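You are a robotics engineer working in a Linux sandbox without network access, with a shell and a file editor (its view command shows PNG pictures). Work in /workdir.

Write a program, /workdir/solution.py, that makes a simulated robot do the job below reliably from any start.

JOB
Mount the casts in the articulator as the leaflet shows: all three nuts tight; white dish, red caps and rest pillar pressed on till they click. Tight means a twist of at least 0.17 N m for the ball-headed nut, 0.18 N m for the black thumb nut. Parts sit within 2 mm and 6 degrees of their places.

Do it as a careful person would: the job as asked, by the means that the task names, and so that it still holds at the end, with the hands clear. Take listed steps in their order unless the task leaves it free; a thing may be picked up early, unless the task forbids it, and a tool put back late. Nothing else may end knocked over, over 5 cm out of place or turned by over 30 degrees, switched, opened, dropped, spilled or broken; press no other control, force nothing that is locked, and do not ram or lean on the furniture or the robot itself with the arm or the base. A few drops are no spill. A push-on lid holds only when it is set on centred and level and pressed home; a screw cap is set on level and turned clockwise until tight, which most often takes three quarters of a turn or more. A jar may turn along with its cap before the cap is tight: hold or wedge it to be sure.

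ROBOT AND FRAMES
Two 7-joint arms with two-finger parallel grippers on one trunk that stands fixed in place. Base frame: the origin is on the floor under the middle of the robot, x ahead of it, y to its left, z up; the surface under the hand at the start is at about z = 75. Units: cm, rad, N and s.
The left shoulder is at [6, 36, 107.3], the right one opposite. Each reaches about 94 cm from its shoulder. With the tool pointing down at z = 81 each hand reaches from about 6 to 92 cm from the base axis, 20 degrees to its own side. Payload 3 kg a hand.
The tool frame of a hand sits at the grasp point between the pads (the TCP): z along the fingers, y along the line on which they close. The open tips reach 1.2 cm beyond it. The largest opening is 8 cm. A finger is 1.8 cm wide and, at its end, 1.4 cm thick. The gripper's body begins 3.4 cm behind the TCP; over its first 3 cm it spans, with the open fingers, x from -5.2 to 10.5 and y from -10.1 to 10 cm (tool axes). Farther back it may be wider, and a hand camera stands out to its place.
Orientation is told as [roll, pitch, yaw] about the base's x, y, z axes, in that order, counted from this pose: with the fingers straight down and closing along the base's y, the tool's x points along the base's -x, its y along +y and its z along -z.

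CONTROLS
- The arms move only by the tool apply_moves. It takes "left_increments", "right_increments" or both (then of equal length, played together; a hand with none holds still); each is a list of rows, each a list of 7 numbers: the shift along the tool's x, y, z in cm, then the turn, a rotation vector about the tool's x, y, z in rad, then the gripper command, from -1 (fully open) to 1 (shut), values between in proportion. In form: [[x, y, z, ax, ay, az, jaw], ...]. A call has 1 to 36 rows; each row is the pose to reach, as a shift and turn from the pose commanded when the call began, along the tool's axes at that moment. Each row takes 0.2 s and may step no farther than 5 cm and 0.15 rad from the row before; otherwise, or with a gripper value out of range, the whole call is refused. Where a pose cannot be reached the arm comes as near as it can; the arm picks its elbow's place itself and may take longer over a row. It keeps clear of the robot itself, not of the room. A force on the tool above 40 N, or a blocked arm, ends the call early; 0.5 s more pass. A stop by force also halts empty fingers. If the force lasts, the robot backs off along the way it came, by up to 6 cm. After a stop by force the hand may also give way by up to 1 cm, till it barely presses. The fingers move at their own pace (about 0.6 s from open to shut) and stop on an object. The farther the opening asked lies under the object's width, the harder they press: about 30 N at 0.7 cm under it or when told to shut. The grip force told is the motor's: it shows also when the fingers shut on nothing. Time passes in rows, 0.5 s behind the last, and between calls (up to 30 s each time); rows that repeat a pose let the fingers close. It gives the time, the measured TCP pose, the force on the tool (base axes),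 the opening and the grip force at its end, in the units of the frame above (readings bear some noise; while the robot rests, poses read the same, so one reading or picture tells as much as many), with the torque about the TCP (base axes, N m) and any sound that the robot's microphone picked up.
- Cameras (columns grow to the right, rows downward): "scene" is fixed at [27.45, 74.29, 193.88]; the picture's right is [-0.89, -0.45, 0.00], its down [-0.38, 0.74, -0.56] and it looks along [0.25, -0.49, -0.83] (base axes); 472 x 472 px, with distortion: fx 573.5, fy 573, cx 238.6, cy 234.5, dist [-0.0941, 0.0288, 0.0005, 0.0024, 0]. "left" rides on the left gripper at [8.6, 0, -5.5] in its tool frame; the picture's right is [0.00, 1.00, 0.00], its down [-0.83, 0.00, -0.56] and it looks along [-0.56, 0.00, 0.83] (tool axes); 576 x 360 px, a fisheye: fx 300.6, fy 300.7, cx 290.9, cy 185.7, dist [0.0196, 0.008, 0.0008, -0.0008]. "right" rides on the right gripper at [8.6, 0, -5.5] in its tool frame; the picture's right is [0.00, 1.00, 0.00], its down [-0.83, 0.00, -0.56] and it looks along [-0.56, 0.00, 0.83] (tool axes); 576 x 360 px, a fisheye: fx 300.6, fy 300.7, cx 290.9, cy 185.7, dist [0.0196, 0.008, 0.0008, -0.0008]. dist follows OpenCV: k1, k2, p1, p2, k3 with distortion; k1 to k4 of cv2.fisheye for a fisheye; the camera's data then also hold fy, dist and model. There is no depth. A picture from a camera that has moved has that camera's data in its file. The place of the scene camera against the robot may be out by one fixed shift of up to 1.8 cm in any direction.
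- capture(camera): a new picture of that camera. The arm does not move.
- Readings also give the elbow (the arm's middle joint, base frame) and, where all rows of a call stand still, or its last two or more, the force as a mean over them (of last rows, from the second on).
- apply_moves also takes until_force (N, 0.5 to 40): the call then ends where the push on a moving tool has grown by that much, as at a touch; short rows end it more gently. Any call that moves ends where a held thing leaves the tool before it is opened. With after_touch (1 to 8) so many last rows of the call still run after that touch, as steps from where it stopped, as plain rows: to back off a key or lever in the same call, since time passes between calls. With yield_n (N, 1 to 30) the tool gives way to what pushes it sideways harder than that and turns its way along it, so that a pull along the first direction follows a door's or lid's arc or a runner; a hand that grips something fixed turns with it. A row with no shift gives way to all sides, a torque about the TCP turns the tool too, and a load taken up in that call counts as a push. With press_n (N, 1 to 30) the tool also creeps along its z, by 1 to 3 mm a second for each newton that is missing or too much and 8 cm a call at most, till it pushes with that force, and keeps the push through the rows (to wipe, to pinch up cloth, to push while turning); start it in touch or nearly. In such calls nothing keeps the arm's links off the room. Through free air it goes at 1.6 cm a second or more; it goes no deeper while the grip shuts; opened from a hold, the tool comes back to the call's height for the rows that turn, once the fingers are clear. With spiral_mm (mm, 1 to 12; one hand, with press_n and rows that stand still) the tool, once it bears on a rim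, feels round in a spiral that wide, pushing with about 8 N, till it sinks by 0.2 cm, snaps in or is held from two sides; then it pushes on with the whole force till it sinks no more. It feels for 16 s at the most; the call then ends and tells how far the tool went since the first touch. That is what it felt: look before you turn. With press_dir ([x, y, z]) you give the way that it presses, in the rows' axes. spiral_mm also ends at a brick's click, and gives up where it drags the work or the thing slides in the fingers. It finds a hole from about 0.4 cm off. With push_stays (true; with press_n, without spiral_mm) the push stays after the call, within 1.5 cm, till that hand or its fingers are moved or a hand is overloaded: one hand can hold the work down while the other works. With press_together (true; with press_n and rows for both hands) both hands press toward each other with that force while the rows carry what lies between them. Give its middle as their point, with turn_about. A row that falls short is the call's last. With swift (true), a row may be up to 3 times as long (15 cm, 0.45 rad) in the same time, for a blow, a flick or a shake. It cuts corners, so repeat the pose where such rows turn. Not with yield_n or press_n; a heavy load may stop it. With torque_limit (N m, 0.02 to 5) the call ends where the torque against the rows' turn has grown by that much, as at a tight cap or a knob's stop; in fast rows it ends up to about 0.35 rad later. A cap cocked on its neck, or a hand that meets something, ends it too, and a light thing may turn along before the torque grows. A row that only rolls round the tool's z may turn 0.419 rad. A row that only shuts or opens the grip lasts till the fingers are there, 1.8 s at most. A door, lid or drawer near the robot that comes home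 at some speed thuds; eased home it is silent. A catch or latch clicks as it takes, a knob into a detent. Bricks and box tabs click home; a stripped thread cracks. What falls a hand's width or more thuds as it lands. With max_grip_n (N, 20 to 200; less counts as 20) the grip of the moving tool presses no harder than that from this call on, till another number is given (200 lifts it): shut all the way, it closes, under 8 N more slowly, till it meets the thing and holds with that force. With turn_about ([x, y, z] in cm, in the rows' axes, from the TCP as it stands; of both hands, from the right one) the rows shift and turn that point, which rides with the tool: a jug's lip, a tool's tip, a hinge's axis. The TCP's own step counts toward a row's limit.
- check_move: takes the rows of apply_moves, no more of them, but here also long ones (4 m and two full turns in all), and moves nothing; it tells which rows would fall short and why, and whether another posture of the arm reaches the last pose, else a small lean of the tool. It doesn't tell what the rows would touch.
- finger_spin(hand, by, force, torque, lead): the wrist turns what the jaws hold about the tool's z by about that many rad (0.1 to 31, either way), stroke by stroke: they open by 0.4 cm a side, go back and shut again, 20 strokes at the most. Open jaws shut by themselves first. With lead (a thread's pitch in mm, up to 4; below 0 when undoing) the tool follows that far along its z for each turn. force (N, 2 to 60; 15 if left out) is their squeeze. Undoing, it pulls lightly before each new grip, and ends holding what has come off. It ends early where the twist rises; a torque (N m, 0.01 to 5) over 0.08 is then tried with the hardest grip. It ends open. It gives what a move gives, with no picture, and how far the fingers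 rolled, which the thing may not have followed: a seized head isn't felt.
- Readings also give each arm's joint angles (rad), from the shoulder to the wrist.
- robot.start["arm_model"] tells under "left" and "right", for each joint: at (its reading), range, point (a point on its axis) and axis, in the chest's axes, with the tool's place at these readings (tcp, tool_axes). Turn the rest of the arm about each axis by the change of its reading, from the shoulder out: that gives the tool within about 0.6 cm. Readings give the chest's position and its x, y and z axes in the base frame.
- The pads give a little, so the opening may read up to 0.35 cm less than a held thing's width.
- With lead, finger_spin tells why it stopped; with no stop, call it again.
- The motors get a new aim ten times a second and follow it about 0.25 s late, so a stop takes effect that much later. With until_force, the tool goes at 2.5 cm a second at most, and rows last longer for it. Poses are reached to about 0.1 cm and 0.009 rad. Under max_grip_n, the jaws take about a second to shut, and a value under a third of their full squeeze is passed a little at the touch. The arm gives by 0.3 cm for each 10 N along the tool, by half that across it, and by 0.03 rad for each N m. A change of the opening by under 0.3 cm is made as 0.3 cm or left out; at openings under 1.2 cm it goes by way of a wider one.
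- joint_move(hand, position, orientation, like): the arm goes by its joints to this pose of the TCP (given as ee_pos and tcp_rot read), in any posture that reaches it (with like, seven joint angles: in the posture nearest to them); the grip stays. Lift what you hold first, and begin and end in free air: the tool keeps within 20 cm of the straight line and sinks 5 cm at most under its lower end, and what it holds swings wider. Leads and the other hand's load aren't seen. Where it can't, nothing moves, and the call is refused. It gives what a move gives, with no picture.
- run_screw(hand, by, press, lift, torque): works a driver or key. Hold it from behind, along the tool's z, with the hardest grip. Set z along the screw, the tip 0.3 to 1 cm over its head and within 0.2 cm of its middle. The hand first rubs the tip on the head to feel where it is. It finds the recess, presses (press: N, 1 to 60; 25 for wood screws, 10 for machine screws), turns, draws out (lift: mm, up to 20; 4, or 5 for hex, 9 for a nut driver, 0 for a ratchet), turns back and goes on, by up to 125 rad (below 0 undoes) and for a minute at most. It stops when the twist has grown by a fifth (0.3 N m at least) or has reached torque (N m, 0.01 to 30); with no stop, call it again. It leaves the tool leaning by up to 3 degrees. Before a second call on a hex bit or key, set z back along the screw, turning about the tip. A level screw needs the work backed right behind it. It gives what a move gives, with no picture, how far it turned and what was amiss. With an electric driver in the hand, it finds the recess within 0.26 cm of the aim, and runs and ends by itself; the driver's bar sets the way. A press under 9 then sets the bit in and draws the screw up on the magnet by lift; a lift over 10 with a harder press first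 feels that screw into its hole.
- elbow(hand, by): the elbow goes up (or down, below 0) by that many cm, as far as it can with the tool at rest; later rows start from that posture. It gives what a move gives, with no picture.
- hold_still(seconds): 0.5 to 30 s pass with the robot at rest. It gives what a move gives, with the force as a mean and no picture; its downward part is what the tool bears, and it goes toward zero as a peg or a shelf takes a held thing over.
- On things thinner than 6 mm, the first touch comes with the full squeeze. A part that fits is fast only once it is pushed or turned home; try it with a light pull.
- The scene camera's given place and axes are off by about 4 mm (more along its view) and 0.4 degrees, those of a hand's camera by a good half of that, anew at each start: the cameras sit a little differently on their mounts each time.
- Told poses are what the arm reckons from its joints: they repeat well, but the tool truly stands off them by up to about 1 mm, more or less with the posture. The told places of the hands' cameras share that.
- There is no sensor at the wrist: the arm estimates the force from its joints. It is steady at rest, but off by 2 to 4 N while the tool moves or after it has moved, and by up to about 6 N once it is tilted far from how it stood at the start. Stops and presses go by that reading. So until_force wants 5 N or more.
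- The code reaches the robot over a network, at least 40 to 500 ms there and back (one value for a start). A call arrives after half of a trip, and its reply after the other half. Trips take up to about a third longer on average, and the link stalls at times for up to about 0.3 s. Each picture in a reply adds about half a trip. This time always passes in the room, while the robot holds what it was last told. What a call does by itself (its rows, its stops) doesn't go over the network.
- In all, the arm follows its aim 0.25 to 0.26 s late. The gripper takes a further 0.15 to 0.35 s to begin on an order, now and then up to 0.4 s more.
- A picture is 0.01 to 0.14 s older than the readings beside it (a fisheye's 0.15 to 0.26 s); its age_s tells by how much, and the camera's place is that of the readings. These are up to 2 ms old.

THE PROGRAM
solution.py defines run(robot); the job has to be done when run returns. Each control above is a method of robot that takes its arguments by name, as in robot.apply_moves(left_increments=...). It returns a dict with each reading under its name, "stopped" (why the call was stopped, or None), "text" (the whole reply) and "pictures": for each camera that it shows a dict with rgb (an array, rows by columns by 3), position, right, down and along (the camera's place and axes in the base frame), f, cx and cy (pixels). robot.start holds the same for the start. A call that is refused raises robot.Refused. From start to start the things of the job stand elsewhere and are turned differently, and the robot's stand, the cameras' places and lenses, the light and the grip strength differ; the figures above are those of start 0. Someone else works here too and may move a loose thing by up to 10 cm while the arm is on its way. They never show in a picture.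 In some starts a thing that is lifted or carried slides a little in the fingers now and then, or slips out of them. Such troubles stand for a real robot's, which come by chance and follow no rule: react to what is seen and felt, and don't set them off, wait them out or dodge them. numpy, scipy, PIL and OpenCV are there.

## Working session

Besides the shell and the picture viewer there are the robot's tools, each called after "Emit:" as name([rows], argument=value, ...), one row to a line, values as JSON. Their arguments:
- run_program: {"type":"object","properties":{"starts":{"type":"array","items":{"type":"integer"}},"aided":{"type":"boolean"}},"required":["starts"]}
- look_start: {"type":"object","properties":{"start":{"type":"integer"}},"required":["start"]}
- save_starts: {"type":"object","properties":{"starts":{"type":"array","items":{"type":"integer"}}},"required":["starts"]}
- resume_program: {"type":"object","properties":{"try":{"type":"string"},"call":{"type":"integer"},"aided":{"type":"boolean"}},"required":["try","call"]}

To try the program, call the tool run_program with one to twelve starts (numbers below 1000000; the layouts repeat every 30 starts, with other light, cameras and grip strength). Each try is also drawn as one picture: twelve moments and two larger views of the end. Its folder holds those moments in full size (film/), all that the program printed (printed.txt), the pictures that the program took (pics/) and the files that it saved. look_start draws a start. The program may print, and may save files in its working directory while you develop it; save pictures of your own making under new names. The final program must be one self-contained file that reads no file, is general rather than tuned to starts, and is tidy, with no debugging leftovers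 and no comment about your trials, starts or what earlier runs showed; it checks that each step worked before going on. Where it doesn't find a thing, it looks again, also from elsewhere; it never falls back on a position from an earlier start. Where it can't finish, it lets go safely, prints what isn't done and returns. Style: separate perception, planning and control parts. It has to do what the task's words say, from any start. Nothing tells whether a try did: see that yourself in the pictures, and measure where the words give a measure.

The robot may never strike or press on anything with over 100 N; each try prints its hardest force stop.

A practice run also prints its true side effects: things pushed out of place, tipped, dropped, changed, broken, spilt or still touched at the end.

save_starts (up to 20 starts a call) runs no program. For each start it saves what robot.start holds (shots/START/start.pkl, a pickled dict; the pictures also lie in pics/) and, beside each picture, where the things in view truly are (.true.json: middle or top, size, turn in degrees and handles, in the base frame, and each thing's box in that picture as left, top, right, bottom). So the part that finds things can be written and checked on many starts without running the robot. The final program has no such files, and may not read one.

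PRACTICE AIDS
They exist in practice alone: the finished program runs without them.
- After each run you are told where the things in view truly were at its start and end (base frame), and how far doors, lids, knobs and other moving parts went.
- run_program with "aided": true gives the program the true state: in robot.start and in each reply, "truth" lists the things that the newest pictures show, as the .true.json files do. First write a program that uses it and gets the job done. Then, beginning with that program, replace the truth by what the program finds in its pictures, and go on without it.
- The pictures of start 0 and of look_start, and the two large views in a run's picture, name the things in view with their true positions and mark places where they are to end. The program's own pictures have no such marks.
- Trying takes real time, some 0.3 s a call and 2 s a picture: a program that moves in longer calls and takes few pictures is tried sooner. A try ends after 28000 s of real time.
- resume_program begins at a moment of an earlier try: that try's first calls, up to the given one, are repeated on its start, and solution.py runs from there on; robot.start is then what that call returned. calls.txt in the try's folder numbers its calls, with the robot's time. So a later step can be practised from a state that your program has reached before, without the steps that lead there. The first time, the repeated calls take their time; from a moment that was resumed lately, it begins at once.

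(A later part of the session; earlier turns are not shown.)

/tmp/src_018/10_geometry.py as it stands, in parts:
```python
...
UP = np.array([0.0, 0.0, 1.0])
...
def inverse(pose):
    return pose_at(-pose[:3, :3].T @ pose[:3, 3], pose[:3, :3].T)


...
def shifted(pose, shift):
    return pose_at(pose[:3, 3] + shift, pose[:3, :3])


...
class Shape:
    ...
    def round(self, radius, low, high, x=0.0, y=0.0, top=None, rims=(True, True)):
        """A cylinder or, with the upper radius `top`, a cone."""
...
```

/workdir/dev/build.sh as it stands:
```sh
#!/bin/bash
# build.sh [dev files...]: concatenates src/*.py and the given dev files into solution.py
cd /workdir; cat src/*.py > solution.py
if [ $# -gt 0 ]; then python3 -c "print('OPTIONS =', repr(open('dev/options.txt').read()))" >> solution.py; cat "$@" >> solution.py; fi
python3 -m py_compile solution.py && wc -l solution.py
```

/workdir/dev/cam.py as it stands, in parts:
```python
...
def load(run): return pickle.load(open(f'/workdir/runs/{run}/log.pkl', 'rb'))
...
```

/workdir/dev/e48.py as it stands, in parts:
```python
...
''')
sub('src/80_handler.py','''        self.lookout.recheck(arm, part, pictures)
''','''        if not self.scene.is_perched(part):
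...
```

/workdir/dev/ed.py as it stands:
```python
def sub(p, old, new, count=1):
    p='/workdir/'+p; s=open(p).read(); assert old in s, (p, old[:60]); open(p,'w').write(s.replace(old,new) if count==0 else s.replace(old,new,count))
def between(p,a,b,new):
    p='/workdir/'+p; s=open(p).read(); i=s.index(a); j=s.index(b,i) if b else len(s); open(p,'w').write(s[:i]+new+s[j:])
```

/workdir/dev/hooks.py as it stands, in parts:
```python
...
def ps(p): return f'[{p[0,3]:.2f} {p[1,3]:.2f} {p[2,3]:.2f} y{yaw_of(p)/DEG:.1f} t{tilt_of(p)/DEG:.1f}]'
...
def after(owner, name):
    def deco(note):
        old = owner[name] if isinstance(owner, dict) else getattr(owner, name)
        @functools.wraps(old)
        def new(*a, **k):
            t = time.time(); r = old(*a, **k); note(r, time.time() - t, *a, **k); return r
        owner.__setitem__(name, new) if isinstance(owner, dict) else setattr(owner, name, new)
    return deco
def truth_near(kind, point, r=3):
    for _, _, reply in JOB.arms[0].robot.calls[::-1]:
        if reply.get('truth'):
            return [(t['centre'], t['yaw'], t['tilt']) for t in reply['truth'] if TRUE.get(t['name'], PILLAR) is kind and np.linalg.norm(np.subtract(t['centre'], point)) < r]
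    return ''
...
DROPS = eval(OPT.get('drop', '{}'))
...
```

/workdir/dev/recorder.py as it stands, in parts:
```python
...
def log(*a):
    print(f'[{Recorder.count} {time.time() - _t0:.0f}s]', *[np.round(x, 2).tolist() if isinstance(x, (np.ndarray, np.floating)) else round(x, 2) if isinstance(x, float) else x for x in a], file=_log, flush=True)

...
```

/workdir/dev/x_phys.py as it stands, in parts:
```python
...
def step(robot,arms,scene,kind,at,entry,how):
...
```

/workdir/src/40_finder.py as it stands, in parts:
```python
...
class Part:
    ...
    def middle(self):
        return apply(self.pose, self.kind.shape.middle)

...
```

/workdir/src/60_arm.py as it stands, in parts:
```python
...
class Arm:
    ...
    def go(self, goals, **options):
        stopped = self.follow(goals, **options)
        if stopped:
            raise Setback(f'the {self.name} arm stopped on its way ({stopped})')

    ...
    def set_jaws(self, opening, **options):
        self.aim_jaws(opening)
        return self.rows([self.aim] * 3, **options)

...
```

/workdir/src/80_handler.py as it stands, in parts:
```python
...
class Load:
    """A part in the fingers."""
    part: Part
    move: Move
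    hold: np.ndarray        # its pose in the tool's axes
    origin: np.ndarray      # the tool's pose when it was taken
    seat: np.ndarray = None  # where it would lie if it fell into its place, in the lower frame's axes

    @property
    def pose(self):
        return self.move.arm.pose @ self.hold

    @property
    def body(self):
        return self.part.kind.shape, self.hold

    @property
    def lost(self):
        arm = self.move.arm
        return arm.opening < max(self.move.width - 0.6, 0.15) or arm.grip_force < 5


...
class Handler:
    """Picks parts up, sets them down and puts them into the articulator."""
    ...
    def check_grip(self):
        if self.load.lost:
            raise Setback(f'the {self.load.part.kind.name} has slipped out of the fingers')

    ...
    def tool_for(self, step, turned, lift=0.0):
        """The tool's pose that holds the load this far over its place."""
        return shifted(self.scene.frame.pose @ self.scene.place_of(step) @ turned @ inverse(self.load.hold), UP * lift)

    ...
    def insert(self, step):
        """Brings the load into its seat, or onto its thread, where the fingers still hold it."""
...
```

```bash
cd /workdir; cat src/70_lookout.py src/60_arm.py; sed -n 1,15p src/00_head.py
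```

```text
# =============================================================================
# Control: looking
# =============================================================================

class Lookout:
    """Takes the pictures that keep the scene true."""

    SWEEPS = ((0.0, ((39, 34), (55, 34), (70, 34), (70, 11), (55, 11), (39, 11))),
              (0.7, ((44, 36), (60, 36), (74, 30), (62, 16), (58, -2), (42, 8))),
              (-0.7, ((36, 38), (52, 38), (68, 38), (68, 20), (52, 20), (36, 20))))

    def __init__(self, arms):
        self.arms, self.scene = arms, None

    def park(self, but=None):
        for arm in self.arms:
            if arm is not but and not arm.parked:
                arm.park(self.scene and obstacles_of(self.scene))

    def look_from(self, arm, pose):
        self.park(but=arm)
        arm.aim_jaws(8.0)
        arm.travel(pose, obstacles_of(self.scene))
        return arm.picture()

    def sweep(self, number):
        """Pictures of the whole desk from high above; each number gives other views."""
        yaw, places = self.SWEEPS[number]
        pictures = []
        for arm in self.arms:
            self.park(but=arm if self.scene else None)
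            for x, y in places:
                pose = tool_pose([x, arm.side * y, 106], arm.side * yaw, 0.25)
                arm.aim_jaws(8.0)
                arm.travel(pose, obstacles_of(self.scene)) if self.scene else arm.follow([pose], rest=1)
                pictures.append(arm.picture())
        return pictures

    def survey(self):
        """Finds the desk, the lower frame and as many of the parts as show."""
        pictures = []
        for number in range(len(self.SWEEPS)):
            pictures += self.sweep(number)
            for arm in self.arms:
                own = [picture for picture in pictures if picture.camera is arm.camera]
                learn_table_tone(own)
                calibrate_on_fingers(own[-1])
            self.scene = find_scene(pictures) or self.scene
            if self.scene and min(part.rating for part in self.scene.others()) > TRUSTED:
                break
        if not self.scene or self.scene.frame.rating < TRUSTED:
            raise Failure('the lower frame was not found')

    def finder(self, pictures, part, near=True):
        known = [other for other in self.scene.others(part) if other.rating > TRUSTED]
        return Finder(pictures, self.scene.desk, known, part.middle if near else None)

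    def find_near(self, pictures, part):
        """The best candidate for the part about where it was, or None."""
        if not pictures:
            return None
        if self.scene.is_perched(part):
            found = find_perched(self.scene, part, pictures)
            if found.rating >= TRUSTED:
                return found
        finder = self.finder(pictures, part)
        found = finder.find(part.kind, part.pose)
        return found if found.rating >= TRUSTED else finder.find(part.kind, part.pose, thorough=True)

    def search(self, part):
        """Looks over the whole desk for a part that is not where it was. A doubtful find is left to the close look."""
        pictures = []
        for number in range(len(self.SWEEPS)):
            pictures += self.sweep(number)
            found = self.finder(pictures, part, near=False).find(part.kind, thorough=True)
            if part.update(found):
                return
        if found is None or found.rating < 0.3 * TRUSTED:
            raise Failure(f'the {part.kind.name} was not found')
        part.pose = found.pose

    def relocate(self):
        """Looks from high above for an articulator that is not where it was."""
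        frame = self.scene.frame
        for number in range(len(self.SWEEPS)):
            pictures = self.sweep(number)
            if self.track([pictures[k] for k in best_views(pictures, LOWER.shape, frame.pose, 4)]):
                frame.rating = 1.0
                return
        raise Failure('the articulator was not found')

    def inspect(self, arm, part, last):
        """Measures a loose part from close by, ending with the tool turned much like `last`. Returns the pictures."""
        farther = 0.0
        for _ in range(4):
            expected = part.middle
            pictures = [self.look_from(arm, pose) for pose in viewpoints(arm, self.scene, part, last, farther)]
            found = self.find_near(pictures, part)
            seen = part.update(found)
            if seen and not farther and np.linalg.norm(part.middle - expected) < 3:
                return pictures
            if farther and not seen:
                if found is None or found.rating < 0.6 * TRUSTED:
                    break
                part.pose = found.pose
            farther = 0.0 if seen or farther else 13.0
        part.rating = 0.0
        raise Setback(f'the {part.kind.name} is not where it was')

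    def recheck(self, arm, part, pictures):
        """A last look before the fingers come down."""
        pictures = pictures + [arm.picture()]
        now = self.finder(pictures[-1:], part).judge(part.kind, part.pose, 0.03)
        if now.rating < 0.6 * TRUSTED or np.linalg.norm(now.middle - part.middle) > 0.5:
            raise Setback(f'the {part.kind.name} has moved')
        finder = self.finder(pictures, part)
        closer = finder.levelled(finder.judge(part.kind, part.pose, 0.05))
        if closer.rating > TRUSTED:
            part.pose = closer.pose

    def track(self, pictures, seat=None):
        """Takes the articulator's pose, and that of one mounted part in it, from the pictures. Returns whether they show it."""
        scene = self.scene
        fit = fit_articulator(scene, pictures, scene.frame.pose)
        if fit.score < FITTING:
            fit = find_articulator(scene, pictures)
        if fit.score < FITTING:
            return False
        scene.frame.pose = fit.pose
        if seat:
            fit = fit_seat(scene, seat, pictures)
            if fit.score > FITTING:
                seat.pose = squared(inverse(scene.frame.pose) @ fit.pose, seat.pose[2, 3])
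        return True

    def calibrate(self, arm):
        """Learns how the arm's camera sits, from three views of the bare lower frame."""
        frame = self.scene.frame
        pictures = [self.look_from(arm, tool_pose(frame.middle + 12 * UP, arm.side * yaw * DEG)) for yaw in (-85, -15, 55)]
        if not self.track(pictures):
            frame.rating = 0.0
            raise Setback('the lower frame is not where it was')
        sights = [(picture, LOWER.shape, False) for picture in pictures] + [(pictures[1], finger_marks(8.0), True)]
        calibrate(arm.camera, sights, FINE, frame.pose)
        self.track(pictures)

    def measure_mounted(self, arm, step, part, place):
        """The fit of a part that should sit at this place of the articulator, in the lower frame's axes.

        A doubtful first look, from where the hand stands, is followed by two from the sides.
        """
        scene, pictures = self.scene, [arm.picture()]
        for again in (False, True):
            part.pose = scene.frame.pose @ place
            if again:
                pictures = [self.look_from(arm, pose) for pose in viewpoints(arm, scene, part, arm.pose)[::-1]] or pictures
            self.track([picture.masked(*part.blocker) for picture in pictures])
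            fit = fit_mounted(scene, step, place, pictures)
            if sits_right(step.kind, fit, place):
                break
        return fit


# =============================================================================
# Control: one arm
# =============================================================================

class Setback(Exception):
    """A step did not go as planned; it may be tried again after a new look."""


class Failure(Exception):
    """The job can't be finished."""


class Arm:
    """One arm with its gripper and camera. Poses are those of the tool in the base frame."""

    def __init__(self, robot, name):
        self.robot, self.name = robot, name
        self.kinematics = Kinematics(robot.start, name)
        self.side = self.kinematics.side
        self.camera = Camera()
        self.jaw, self.parked, self.clicked = -1.0, False, False
        self.balks = 0              # how often it has fallen short in the present step
        self.reply = robot.start
        self.aim = self.pose        # the pose last commanded, from which rows are counted
        self.mount = inverse(self.pose) @ Picture(robot.start['pictures'][name], self.pose, self.opening, self.camera).told

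    def _reading(self, key):
        return self.reply[f'{self.name}_{key}']

    @property
    def pose(self):
        return pose_at(self._reading('ee_pos'), Rotation.from_euler('xyz', self._reading('tcp_rot')).as_matrix() @ DOWN)

    @property
    def yaw(self):
        return yaw_of(self.pose[:3, :3] @ DOWN.T)

    @property
    def opening(self):
        return self._reading('gripper_width')

    @property
    def grip_force(self):
        return self._reading('finger_force')

    @property
    def joints(self):
        return np.array(self._reading('joint angles'))

    def call(self, control, **arguments):
        self.reply = getattr(self.robot, control)(**arguments)
        self.aim, self.parked = self.pose, False
        self.clicked |= any(sound in str(self.reply.get('heard')) for sound in ('snap', 'click'))
        return self.reply

    def rows(self, poses, **options):
        """Runs through the poses, one a row. Returns why it stopped early, if it did."""
        rows = [[*map(float, local[:3, 3]), *map(float, turn_of(local)), float(self.jaw)]
                for local in (inverse(self.aim) @ pose for pose in poses)]
        stopped = self.call('apply_moves', **{f'{self.name}_increments': rows}, **options)['stopped']
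        distance, angle = gap_between(self.pose, poses[-1])
        if not stopped and 'press_n' not in options and distance < 0.25 and angle < 0.03:
            self.aim = blend(poses[-1], self.pose, 0.35)
        return stopped

    def follow(self, goals, step=4.0, spin=0.14, rest=0, **options):
        """Goes in straight lines through the goals. Returns why it stopped early, if it did."""
        shortfalls = 0
        while True:
            poses, last = [], self.aim
            for goal in goals:
                distance, angle = gap_between(last, goal)
                count = int(np.ceil(max(distance / step, angle / spin) - 1e-3))
                poses += [blend(last, goal, (k + 1) / count) for k in range(count)]
                last = goal
            poses += [last] * max(rest, 1 - len(poses))
            batch, goals = poses[:36], poses[36:]
            stopped = self.rows(batch, **options)
            if stopped:
                return stopped
            distance, angle = gap_between(self.pose, batch[-1])
            if distance > 0.5 or angle > 0.04:
                shortfalls, goals = shortfalls + 1, goals or [last]
            if not goals:
                return None
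            if shortfalls == 3:
                self.balks += 1
                return 'it fell short'

    def go(self, goals, **options):
        stopped = self.follow(goals, **options)
        if stopped:
            raise Setback(f'the {self.name} arm stopped on its way ({stopped})')

    def travel(self, goal, obstacles, load=None):
        """Goes to the goal over whatever stands between, first swinging the elbow to where it will keep clear."""
        opening = self.opening if load else max(self.opening, 4 * (1 - self.jaw))
        if not load and abs(self.joints[4]) > 2.1:
            self.unflip()

        def way():
            return route(self.kinematics, self.pose, self.joints[6], goal, obstacles, opening, load)
        poses = way()
        for _ in range(2):
            if not better_posture(self.kinematics, self.joints, poses, obstacles):
                break
            lift = next((h for h in range(8) if obstacles.admit(shifted(self.pose, UP * h), opening, 2.0, load)), 8)
            self.go([shifted(self.pose, UP * lift)], rest=1)
            self.swing_elbow(better_posture(self.kinematics, self.joints, way(), obstacles))
            poses = way()
        self.go(poses, rest=1)

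    def unflip(self):
        """Takes a wrist that has flipped over back to its usual posture, high over the desk."""
        position, pitch = [55.0, 20.0 * self.side, 106.0], 0.25
        self.follow([pose_at(place, self.pose[:3, :3]) for place in ([*self.pose[:2, 3], position[2]], position)], rest=1)
        usual = self.kinematics.posture(tool_pose(position, 0, pitch))
        self.call('joint_move', hand=self.name, position=position, orientation=[0.0, pitch, 0.0], like=usual.tolist())

    def swing_elbow(self, postures):
        """Goes through the postures, as far as the robot allows, with the tool where it is."""
        here = {'position': self._reading('ee_pos'), 'orientation': self._reading('tcp_rot')}
        with suppress(self.robot.Refused):
            for posture in postures:
                self.call('joint_move', hand=self.name, like=posture.tolist(), **here)

    def rise(self, lift):
        self.follow([raised(self.pose, lift)], step=2.0, rest=1)

    def park(self, obstacles=None):
        """Goes up on the arm's own side, out of the other's way."""
        if not self.parked:
            rest = tool_pose([62, 42 if self.side > 0 else -38, 120], 0, 0.25)
            self.aim_jaws(8.0)
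            self.travel(rest, obstacles) if obstacles else self.go([rest], rest=1)
            self.parked = True

    def settle(self, goal):
        """Goes to the goal through free air, and takes out what an earlier push has left of an error."""
        self.go(sweep_to(self.kinematics, self.pose, self.joints[6], goal)[1:], rest=1)
        for _ in range(2):
            if gap_between(self.pose, goal)[0] > 0.08:
                self.aim = self.pose
                self.go([goal], rest=1)

    def hover(self, goal):
        """Comes down on the goal from a little higher, taking out what the arm lags on the way."""
        for lift in (0.25, 0.0):
            self.aim = self.pose
            self.go([shifted(goal, UP * lift)], step=1.5, rest=1)
        self.aim = self.pose

    def lower(self, goal, step=0.2, force=8):
        """Goes gently toward the goal. Returns whether it touched something on the way."""
        stopped = self.follow([goal], step=step, until_force=force)
        return stopped is not None

    def press(self, force, poses=None, **options):
        """Pushes straight down with this force, standing still or going through the poses."""
        down = -self.aim[2, :3]
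        return self.rows(poses or [self.aim] * 7, press_n=force, press_dir=down.tolist(), **options)

    def spin(self, angle, squeeze, torque, pitch):
        """Turns what lies between the fingers clockwise, stroke by stroke. Returns why it stopped early, if it did."""
        stopped = self.call('finger_spin', hand=self.name, by=angle, force=squeeze, torque=torque, lead=10 * pitch)['stopped']
        self.aim_jaws(self.opening)
        return stopped

    def aim_jaws(self, opening):
        """Sets the opening that the fingers take up with the next rows."""
        self.jaw = float(np.clip(1 - opening / 4, -1, 1))

    def set_jaws(self, opening, **options):
        self.aim_jaws(opening)
        return self.rows([self.aim] * 3, **options)

    def picture(self):
        reply = self.robot.capture(camera=self.name)
        return Picture(reply['pictures'][self.name], self.pose, self.opening, self.camera)
"""Mounts two dental casts in an articulator, in the twelve steps of its leaflet."""

import copy
import itertools
from contextlib import suppress
from dataclasses import dataclass, field, replace
from functools import cached_property, lru_cache

import cv2
import numpy as np
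from scipy import ndimage
from scipy.interpolate import CubicSpline
from scipy.linalg import block_diag
from scipy.spatial import ConvexHull, KDTree
from scipy.spatial.transform import Rotation
```

```bash
cd /workdir; ls runs/029_start190 runs/029_start190/pics | head -20; head -5 runs/029_start190/calls.txt | cut -c1-300; cat runs/029_start190/pics/000_left.json | head -30; sed -n '/^LEAFLET/,/^]/p' src/20_parts.py | head -40; ls shots | head -50; cat dev/drops.py
```

```text
runs/029_start190:
calls.txt
film
film.png
pics
printed.txt
solution.py

runs/029_start190/pics:
000_left.json
000_left.png
000_right.json
000_right.png
000_scene.json
000_scene.png
005_left.json
005_left.png
007_left.json
007_left.png
010_left.json
1 2.3 s apply_moves
2 5.2 s apply_moves
3 7.8 s apply_moves
4 8.2 s capture
5 10.2 s apply_moves
{"position": [41.43, 25.43, 110.28], "right": [-0.0047, 1.0, -0.0037], "down": [0.8275, 0.006, 0.5614], "along": [0.5614, -0.0004, -0.8275], "f": 300.6, "cx": 290.9, "cy": 185.7, "fy": 300.7, "dist": [0.0196, 0.008, 0.0008, -0.0008], "model": "fisheye", "age_s": 0.203}LEAFLET = (
    Step(DISH, (0, NOSE_Y, 1.6), 0.7, clicks=True),
    *(Step(POST, (x, HINGE_Y, 1.7), 1.5) for x in SIDES),
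    Step(BRACE, (0, HINGE_Y, 8.58), 1.75),
    *(Step(NUT, (x, HINGE_Y, 9.38), 0.87, POST, twist=0.17) for x in SIDES),
    Step(BLUE_PLATE, (0, 0, 1.6), 0.7),
    Step(YELLOW_CAST, (0, 0, 2.6), 0.62, BLUE_PLATE),
    Step(WAX, (0, -0.5, 5.87), 0.55, YELLOW_CAST),
    Step(BLUE_CAST, (0, 0, 6.53), 0.6, WAX),
    Step(ORANGE_PLATE, (0, 0, 10.25), 0.7, BLUE_CAST),
    Step(UPPER, (0, 0, 11.3), 2.0),
    Step(PIN, (0, NOSE_Y, 2.82), 10.6, UPPER),
    Step(THUMB_NUT, (0, 0, 12.32), 0.63, UPPER, twist=0.18),
    *(Step(CAP, (x, HINGE_Y, 12.33), 0.55, UPPER, clicks=True) for x in SIDES),
    Step(PILLAR, (0, HINGE_Y, 12.32), 0.75, UPPER, clicks=True),
)


# The robot's hand, in the tool's axes.

FINGERTIP = 1.2         # how far the fingers reach beyond the TCP
PALM_ROWS = 12          # rows of a hand camera's picture that its own palm fills


def finger_bodies(opening):
    """The fingers as convex bodies."""
    bodies = []
    for side in (-1, 1):
        def band(inner, outer, half_x):
            return rectangle(half_x, (outer - inner) / 2, 0, side * (opening + inner + outer) / 2)
        pad, wrist = band(0, 1.5, 0.9), band(1.2, 3.2, 1.1)
        for (lower, low), (upper, high) in (((pad, 1.22), (pad, -0.55)), ((band(0.8, 1.6, 0.92), -0.3), (wrist, -2.3)),
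                                            ((wrist, -2.3), (wrist, -3.6))):
            bodies.append(np.vstack([at_height(lower, low), at_height(upper, high)]))
    return bodies


@lru_cache(16)
def finger_marks(opening):
    """Those edges of the pads that the hand's own camera sees well."""
0
1
10
11
12
13
14
15
16
17
18
19
2
20
21
22
23
24
25
26
27
28
29
3
4
5
6
7
8
9
94
import pickle,sys
plan=eval(sys.argv[1]); m={}
for s,d in plan.items(): m[tuple(pickle.load(open(f'/workdir/shots/{s}/start.pkl','rb'))['left_ee_pos'])]=d
open('/workdir/dev/options.txt','w').write('dropmap '+repr(m)+'\n'); print(m)
```

```bash
cd /workdir; python3 - <<'E'
import sys; sys.path.insert(0,'dev')
from ed import sub
sub('src/80_handler.py','''    hold: np.ndarray        # its pose in the tool's axes
    origin: np.ndarray      # the tool's pose when it was taken
    seat: np.ndarray = None  # where it would lie if it fell into its place, in the lower frame's axes
''','''    hold: np.ndarray            # its pose in the tool's axes
    origin: np.ndarray          # the tool's pose when it was taken
    seat: np.ndarray = None     # where it would lie if it fell into its place, in the lower frame's axes
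''')
E
cat > dev/hooks2.py <<'E'

# ---- development: a part let fall over its seat
_sight = Handler.sight
def sight(self, step, turned):
    _sight(self, step, turned)
    lift = DROPS.get('seat', {}).pop(len(self.scene.mounted), None)
    if lift:
        arm = self.load.move.arm
        arm.go([self.tool_for(step, turned, step.entry + lift)], rest=1)
        arm.set_jaws(min(8.0, self.load.move.width + 1.0)); arm.go([shifted(arm.pose, UP * 2.0)], rest=1); arm.set_jaws(0)
        log('!! INJECTED seat drop', step.kind.name, lift)
        self.check_grip()
Handler.sight = sight
@after(G, 'find_perched')
def _(r, t, scene, part, pictures): log('  perched', part.kind.name, f'{t:.1f}s {r.rating:.2f}', ps(inverse(scene.frame.pose) @ r.pose), r.middle.round(2).tolist(), truth_near(part.kind, r.middle, 30))
_run2 = run
def run(robot):
    _run2(robot)
    raise RuntimeError('development build')
E
python3 dev/drops.py "{10:{'seat':{0:2,6:2,12:1.5}},2:{'seat':{1:2,7:2,13:2}},3:{'seat':{3:2,8:2,14:2}},9:{'seat':{4:2,9:2,16:2}},13:{'seat':{10:2,11:2}},23:{'seat':{11:3,15:1.2}}}"
dev/build.sh dev/recorder.py dev/hooks.py dev/hooks2.py; python3 -c "import solution"
```

```text
{(54.92, 36.04, 103.28): {'seat': {0: 2, 6: 2, 12: 1.5}}, (57.21, 32.71, 105.59): {'seat': {1: 2, 7: 2, 13: 2}}, (50.61, 26.16, 108.71): {'seat': {3: 2, 8: 2, 14: 2}}, (48.33, 18.94, 108.95): {'seat': {4: 2, 9: 2, 16: 2}}, (58.23, 31.6, 102.98): {'seat': {10: 2, 11: 2}}, (51.12, 21.17, 102.81): {'seat': {11: 3, 15: 1.2}}}
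3093 solution.py
```

Emit:
run_program(starts=[10,2,3,9,13,23], aided=true)

```text
start 10: the program crashed; ended at 1857 s after 701 calls; force stops 0; side effects: none; picture: runs/030_start10/film.png
truly, at the start (base frame, cm): lower articulator frame middle [65.7, 9.4, 76.5], turned -80.0 degrees; square post middle [72.3, 46.9, 80.2], turned -89.0 degrees; square post middle [72.4, 40.4, 80.2], turned -89.0 degrees; cross brace middle [72.5, 32.4, 77.0], turned -89.0 degrees; blue mounting plate middle [86.4, 41.7, 75.8], turned 97.0 degrees; yellow mounted cast middle [62.7, 37.8, 77.6], turned -89.0 degrees; red wax bite middle [65.3, 49.4, 76.3], turned -39.0 degrees; blue mounted cast middle [43.3, 43.7, 77.6], turned -149.0 degrees; orange mounting plate middle [52.4, 26.0, 77.2], turned 106.0 degrees; upper articulator frame middle [67.2, -10.7, 77.3], turned -46.0 degrees; incisal pin middle [72.5, -30.5, 82.1], turned -90.0 degrees; ball-headed nut middle [71.9, -23.9, 77.2], turned 24.0 degrees; ball-headed nut middle [45.9, -13.2, 77.2], turned -136.0 degrees; black thumb nut middle [63.9, -34.0, 76.4], turned 161.0 degrees; white incisal dish middle [49.2, -39.1, 75.7], turned 55.0 degrees; red joint cap middle [69.0, -42.4, 75.7], turned -145.0 degrees
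truly, at the end (base frame, cm): lower articulator frame middle [58.1, 6.0, 76.5], turned -80.0 degrees; square post middle [64.6, 2.5, 81.0], turned -84.0 degrees; square post middle [63.0, 11.5, 81.0], turned -84.0 degrees; cross brace middle [63.8, 7.0, 84.0], turned -79.0 degrees; blue mounting plate middle [58.3, 6.0, 77.4], turned 102.0 degrees; yellow mounted cast middle [58.0, 6.0, 79.4], turned -78.0 degrees; red wax bite middle [57.8, 5.9, 81.4], turned -78.0 degrees; blue mounted cast middle [58.0, 6.0, 83.7], turned -77.0 degrees; orange mounting plate middle [58.2, 6.0, 86.7], turned -167.0 degrees; upper articulator frame middle [57.9, 5.9, 87.3], turned -80.0 degrees; incisal pin middle [52.0, 4.9, 84.1], turned 134.0 degrees; ball-headed nut middle [64.6, 2.5, 85.8], turned 92.0 degrees; ball-headed nut middle [63.0, 11.5, 85.8], turned -26.0 degrees; black thumb nut middle [58.2, 6.0, 87.9], turned -76.0 degrees; white incisal dish middle [52.2, 4.9, 77.3], turned 177.0 degrees; red joint cap middle [64.5, 2.5, 88.0], turned 85.0 degrees
Trying again: the white dish has slipped out of the fingers.
Trying again: the blue plate has slipped out of the fingers.
Trying again: the rest pillar is not where it was.
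Trying again: the hands had no room to move the wax bite.
Trying again: the pin has slipped out of the fingers.
The casts are mounted.
Traceback (most recent call last):
  File "solution.py", line 3093, in run
    raise RuntimeError('development build')
RuntimeError: development build

start 2: the program crashed; ended at 1782 s after 611 calls; force stops 6, the hardest at 56 N; side effects: none; picture: runs/030_start2/film.png
truly, at the start (base frame, cm): lower articulator frame middle [67.6, 7.6, 76.5], turned -78.0 degrees; square post middle [70.4, 41.7, 80.2], turned -90.0 degrees; square post middle [70.3, 35.2, 80.2], turned -90.0 degrees; cross brace middle [70.2, 27.2, 77.0], turned -90.0 degrees; blue mounting plate middle [74.2, 52.2, 75.8], turned 67.0 degrees; yellow mounted cast middle [60.5, 32.8, 77.6], turned -90.0 degrees; red wax bite middle [56.9, 23.6, 76.3], turned 17.0 degrees; blue mounted cast middle [89.9, 39.2, 77.1], turned -2.0 degrees; orange mounting plate middle [44.2, 10.3, 76.4], turned -62.0 degrees; upper articulator frame middle [62.3, -12.9, 77.7], turned -100.0 degrees; incisal pin middle [72.5, -30.5, 82.1], turned -90.0 degrees; ball-headed nut middle [54.9, -38.7, 76.4], turned 153.0 degrees; ball-headed nut middle [46.7, -7.6, 77.2], turned -16.0 degrees; black thumb nut middle [54.2, 12.7, 75.6], turned 148.0 degrees; white incisal dish middle [46.1, 1.6, 75.7], turned 31.0 degrees; red joint cap middle [75.4, -10.8, 76.5], turned 70.0 degrees
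truly, at the end (base frame, cm): lower articulator frame middle [59.9, 4.0, 76.5], turned -79.0 degrees; square post middle [66.5, 0.6, 81.0], turned 7.0 degrees; square post middle [64.8, 9.6, 81.0], turned 97.0 degrees; cross brace middle [65.7, 5.2, 84.0], turned -79.0 degrees; blue mounting plate middle [60.2, 4.1, 77.4], turned 97.0 degrees; yellow mounted cast middle [59.9, 4.1, 79.4], turned -88.0 degrees; red wax bite middle [59.7, 4.0, 81.4], turned -88.0 degrees; blue mounted cast middle [59.9, 4.0, 83.7], turned -88.0 degrees; orange mounting plate middle [60.2, 4.1, 86.7], turned 94.0 degrees; upper articulator frame middle [60.2, 3.8, 87.3], turned 0.0 degrees; incisal pin middle [60.3, -2.2, 83.4], turned 43.0 degrees; ball-headed nut middle [66.5, 0.6, 85.8], turned -27.0 degrees; ball-headed nut middle [64.8, 9.6, 85.8], turned 119.0 degrees; black thumb nut middle [60.2, 4.1, 87.9], turned -55.0 degrees; white incisal dish middle [54.1, 2.9, 77.3], turned -156.0 degrees; red joint cap middle [75.4, -10.8, 76.5], turned 70.0 degrees
Trying again: the post has slipped out of the fingers.
Trying again: the yellow cast has slipped out of the fingers.
Trying again: the thumb nut has slipped out of the fingers.
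Trying again: the thumb nut sits askew in the fingers.
Trying again: the left arm stopped on its way (stopped in row 2 (left hand): the force on the tool passed its limit at 56 N (the readings are from after the stop); the commanded pose is now the measured one).
Trying again: the left arm stopped on its way (stopped in row 3 (left hand): the force on the tool passed its limit at 40 N (the readings are from after the stop); the commanded pose is now the measured one).
Trying again: the left arm stopped on its way (stopped in row 3 (left hand): the force on the tool passed its limit at 40 N (the readings are from after the stop); the commanded pose is now the measured one).
Trying again: the left arm stopped on its way (stopped in row 3 (left hand): the force on the tool passed its limit at 40 N (the readings are from after the stop); the commanded pose is now the measured one).
Trying again: the left arm stopped on its way (stopped in row 3 (left hand): the force on the tool passed its limit at 40 N (the readings are from after the stop); the commanded pose is now the measured one).
Trying again: the left arm stopped on its way (stopped in row 3 (left hand): the force on the tool passed its limit at 40 N (the readings are from after the stop); the commanded pose is now the measured one).
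Stopped: the left arm stopped on its way (stopped in row 3 (left hand): the force on the tool passed its limit at 40 N (the readings are from after the stop); the commanded pose is now the measured one). Not done: thumb nut, rest pillar, red cap, red cap.
Traceback (most recent call last):
  File "solution.py", line 3093, in run
    raise RuntimeError('development build')
RuntimeError: development build

start 3: the program crashed; ended at 1497 s after 618 calls; force stops 0; side effects: none; picture: runs/030_start3/film.png
truly, at the start (base frame, cm): lower articulator frame middle [64.6, 8.6, 76.5], turned -80.0 degrees; square post middle [72.5, 43.0, 80.2], turned -90.0 degrees; square post middle [72.5, 36.5, 80.2], turned -90.0 degrees; cross brace middle [72.5, 28.5, 77.0], turned -90.0 degrees; blue mounting plate middle [89.9, 38.7, 75.8], turned -175.0 degrees; yellow mounted cast middle [62.8, 34.0, 77.6], turned -90.0 degrees; red wax bite middle [49.6, 21.0, 76.3], turned 79.0 degrees; blue mounted cast middle [58.1, 55.0, 77.1], turned -88.0 degrees; orange mounting plate middle [45.1, 6.8, 76.4], turned 11.0 degrees; upper articulator frame middle [68.9, -15.1, 77.6], turned -111.0 degrees; incisal pin middle [72.5, -30.5, 82.1], turned -90.0 degrees; ball-headed nut middle [64.0, -41.7, 76.4], turned 77.0 degrees; ball-headed nut middle [83.0, -30.1, 76.4], turned -70.0 degrees; black thumb nut middle [52.6, -24.2, 76.4], turned 101.0 degrees; white incisal dish middle [56.8, -33.0, 76.5], turned 5.0 degrees; red joint cap middle [52.0, 7.7, 75.7], turned -88.0 degrees
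truly, at the end (base frame, cm): lower articulator frame middle [57.9, 7.0, 76.5], turned -80.0 degrees; square post middle [64.4, 3.5, 81.0], turned 6.0 degrees; square post middle [62.8, 12.6, 81.0], turned -84.0 degrees; cross brace middle [63.7, 8.1, 84.0], turned -80.0 degrees; blue mounting plate middle [58.1, 7.0, 77.4], turned 101.0 degrees; yellow mounted cast middle [57.8, 7.0, 79.4], turned -79.0 degrees; red wax bite middle [57.6, 6.9, 81.4], turned -79.0 degrees; blue mounted cast middle [57.7, 6.9, 83.7], turned -79.0 degrees; orange mounting plate middle [58.0, 7.0, 86.7], turned 11.0 degrees; upper articulator frame middle [57.8, 7.0, 87.3], turned -80.0 degrees; incisal pin middle [52.0, 5.9, 84.1], turned -136.0 degrees; ball-headed nut middle [64.4, 3.5, 85.8], turned 172.0 degrees; ball-headed nut middle [62.8, 12.6, 85.8], turned 67.0 degrees; black thumb nut middle [58.0, 7.0, 87.9], turned -165.0 degrees; white incisal dish middle [52.0, 5.9, 77.3], turned 23.0 degrees; red joint cap middle [64.4, 3.5, 88.0], turned 160.0 degrees
Trying again: the brace has slipped out of the fingers.
Trying again: the wax bite has slipped out of the fingers.
Trying again: the red cap has slipped out of the fingers.
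The casts are mounted.
Traceback (most recent call last):
  File "solution.py", line 3093, in run
    raise RuntimeError('development build')
RuntimeError: development build

start 9: the program crashed; ended at 762 s after 403 calls; force stops 1, the hardest at 40 N; side effects: none; picture: runs/030_start9/film.png
truly, at the start (base frame, cm): lower articulator frame middle [65.3, -2.9, 76.5], turned -84.0 degrees; square post middle [70.7, 32.5, 80.2], turned -90.0 degrees; square post middle [70.7, 26.0, 80.2], turned -90.0 degrees; cross brace middle [70.6, 18.0, 77.0], turned -90.0 degrees; blue mounting plate middle [53.4, 19.8, 76.6], turned -90.0 degrees; yellow mounted cast middle [60.9, 23.5, 77.6], turned -90.0 degrees; red wax bite middle [46.0, -9.4, 75.5], turned 127.0 degrees; blue mounted cast middle [49.1, 0.2, 77.1], turned 36.0 degrees; orange mounting plate middle [52.4, 37.0, 77.2], turned 65.0 degrees; upper articulator frame middle [84.1, -38.7, 76.3], turned 113.0 degrees; incisal pin middle [72.5, -40.5, 82.1], turned -90.0 degrees; ball-headed nut middle [41.6, -39.0, 76.4], turned 100.0 degrees; ball-headed nut middle [41.4, -32.6, 76.4], turned 138.0 degrees; black thumb nut middle [55.1, -43.1, 76.4], turned 69.0 degrees; white incisal dish middle [47.3, -41.1, 76.5], turned 106.0 degrees; red joint cap middle [68.7, -51.6, 75.7], turned 177.0 degrees
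truly, at the end (base frame, cm): lower articulator frame middle [62.6, 0.3, 76.5], turned -88.0 degrees; square post middle [68.5, -4.1, 81.0], turned -88.0 degrees; square post middle [69.2, 2.2, 79.0], turned -174.0 degrees; cross brace middle [73.9, -1.3, 77.7], turned -4.0 degrees; blue mounting plate middle [53.4, 19.8, 76.6], turned -90.0 degrees; yellow mounted cast middle [60.9, 23.5, 77.6], turned -90.0 degrees; red wax bite middle [46.0, -9.4, 75.5], turned 127.0 degrees; blue mounted cast middle [49.1, 0.2, 77.1], turned 36.0 degrees; orange mounting plate middle [52.4, 37.0, 77.2], turned 65.0 degrees; upper articulator frame middle [84.1, -38.7, 76.3], turned 113.0 degrees; incisal pin middle [72.5, -40.5, 82.1], turned -90.0 degrees; ball-headed nut middle [68.5, 6.0, 80.9], turned 70.0 degrees; ball-headed nut middle [69.8, -3.3, 79.3], turned 7.0 degrees; black thumb nut middle [55.1, -43.1, 76.4], turned 69.0 degrees; white incisal dish middle [56.6, 0.1, 77.3], turned -45.0 degrees; red joint cap middle [68.7, -51.6, 75.7], turned 177.0 degrees
Trying again: the ball-headed nut has slipped out of the fingers.
Trying again: the right arm stopped on its way (it fell short).
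Trying again: the left arm stopped on its way (it fell short).
Trying again: the ball-headed nut is not where it was.
Trying again: the ball-headed nut is not home.
Trying again: the ball-headed nut is not home.
Trying again: the ball-headed nut is not where it was.
Stopped: the ball-headed nut was not found. Not done: upper frame, blue cast, yellow cast, orange plate, blue plate, wax bite, pin, thumb nut, ball-headed nut, ball-headed nut, rest pillar, red cap, red cap.
Traceback (most recent call last):
  File "solution.py", line 3093, in run
    raise RuntimeError('development build')
RuntimeError: development build

start 13: the program crashed; ended at 1437 s after 598 calls; force stops 0; side effects: none; picture: runs/030_start13/film.png
truly, at the start (base frame, cm): lower articulator frame middle [69.9, 7.4, 76.5], turned -98.0 degrees; square post middle [76.8, 42.0, 80.2], turned -92.0 degrees; square post middle [76.6, 35.5, 80.2], turned -92.0 degrees; cross brace middle [76.3, 27.5, 77.0], turned -92.0 degrees; blue mounting plate middle [94.0, 39.4, 75.8], turned -89.0 degrees; yellow mounted cast middle [66.8, 33.4, 77.6], turned -92.0 degrees; red wax bite middle [66.1, 50.4, 75.9], turned 107.0 degrees; blue mounted cast middle [49.9, 43.8, 77.9], turned 99.0 degrees; orange mounting plate middle [64.1, 22.1, 77.2], turned -177.0 degrees; upper articulator frame middle [73.0, -10.6, 77.4], turned 69.0 degrees; incisal pin middle [77.5, -30.5, 82.1], turned -90.0 degrees; ball-headed nut middle [67.1, -41.7, 76.4], turned -29.0 degrees; ball-headed nut middle [79.9, -26.4, 77.2], turned -1.0 degrees; black thumb nut middle [51.0, -27.5, 76.5], turned 116.0 degrees; white incisal dish middle [86.9, -31.7, 75.7], turned -160.0 degrees; red joint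 cap middle [60.5, -33.7, 76.5], turned 103.0 degrees
truly, at the end (base frame, cm): lower articulator frame middle [59.1, 4.1, 76.5], turned -98.0 degrees; square post middle [64.2, -1.3, 81.0], turned -103.0 degrees; square post middle [65.5, 7.8, 81.0], turned -13.0 degrees; cross brace middle [64.9, 3.3, 84.0], turned -98.0 degrees; blue mounting plate middle [59.3, 4.0, 77.4], turned 172.0 degrees; yellow mounted cast middle [59.0, 4.1, 79.4], turned -98.0 degrees; red wax bite middle [58.8, 4.1, 81.4], turned -98.0 degrees; blue mounted cast middle [59.0, 4.1, 83.7], turned -96.0 degrees; orange mounting plate middle [59.3, 4.1, 86.7], turned -6.0 degrees; upper articulator frame middle [59.0, 4.1, 87.3], turned -99.0 degrees; incisal pin middle [53.2, 5.0, 84.1], turned -158.0 degrees; ball-headed nut middle [64.2, -1.3, 85.8], turned 26.0 degrees; ball-headed nut middle [65.5, 7.8, 85.8], turned -146.0 degrees; black thumb nut middle [59.3, 4.1, 87.9], turned -93.0 degrees; white incisal dish middle [53.2, 4.9, 77.3], turned 177.0 degrees; red joint cap middle [64.1, -1.3, 88.0], turned 24.0 degrees
Trying again: the orange plate has slipped out of the fingers.
Trying again: the upper frame has slipped out of the fingers.
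The casts are mounted.
Traceback (most recent call last):
  File "solution.py", line 3093, in run
    raise RuntimeError('development build')
RuntimeError: development build

start 23: the program crashed; ended at 1636 s after 617 calls; force stops 0; side effects: none; picture: runs/030_start23/film.png
truly, at the start (base frame, cm): lower articulator frame middle [49.7, -3.3, 76.5], turned -86.0 degrees; square post middle [56.4, 32.6, 80.2], turned -88.0 degrees; square post middle [56.6, 26.1, 80.2], turned -88.0 degrees; cross brace middle [56.9, 18.1, 77.0], turned -88.0 degrees; blue mounting plate middle [56.3, 47.5, 75.8], turned 129.0 degrees; yellow mounted cast middle [46.9, 23.3, 77.6], turned -88.0 degrees; red wax bite middle [38.5, 10.6, 76.3], turned 13.0 degrees; blue mounted cast middle [31.2, 18.5, 77.9], turned 114.0 degrees; orange mounting plate middle [34.4, 36.2, 77.2], turned 155.0 degrees; upper articulator frame middle [67.6, -40.7, 76.3], turned 161.0 degrees; incisal pin middle [57.5, -40.5, 82.1], turned -90.0 degrees; ball-headed nut middle [30.0, -35.8, 77.2], turned -144.0 degrees; ball-headed nut middle [56.2, -47.2, 76.4], turned -110.0 degrees; black thumb nut middle [27.0, -22.0, 75.6], turned -78.0 degrees; white incisal dish middle [36.7, -45.4, 76.3], turned 22.0 degrees; red joint cap middle [59.8, -16.3, 76.2], turned 100.0 degrees
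truly, at the end (base frame, cm): lower articulator frame middle [49.7, -3.3, 76.5], turned -86.0 degrees; square post middle [55.9, -7.5, 81.0], turned -90.0 degrees; square post middle [55.2, 1.7, 81.0], turned 0.0 degrees; cross brace middle [55.6, -2.8, 84.0], turned -86.0 degrees; blue mounting plate middle [49.9, -3.3, 77.4], turned -85.0 degrees; yellow mounted cast middle [49.7, -3.3, 79.4], turned -84.0 degrees; red wax bite middle [49.4, -3.3, 81.4], turned -83.0 degrees; blue mounted cast middle [49.6, -3.3, 83.7], turned -82.0 degrees; orange mounting plate middle [49.8, -3.3, 86.7], turned -172.0 degrees; upper articulator frame middle [49.6, -3.3, 87.3], turned -86.0 degrees; incisal pin middle [43.6, -3.7, 84.1], turned -52.0 degrees; ball-headed nut middle [55.2, 1.7, 85.8], turned -111.0 degrees; ball-headed nut middle [55.9, -7.5, 85.8], turned 125.0 degrees; black thumb nut middle [49.8, -3.3, 87.9], turned 137.0 degrees; white incisal dish middle [43.8, -3.8, 77.3], turned -62.0 degrees; red joint cap middle [55.8, -7.5, 87.9], turned -42.0 degrees
Trying again: the upper frame has slipped out of the fingers.
Trying again: the red cap has slipped out of the fingers.
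The casts are mounted.
Traceback (most recent call last):
  File "solution.py", line 3093, in run
    raise RuntimeError('development build')
RuntimeError: development build
```

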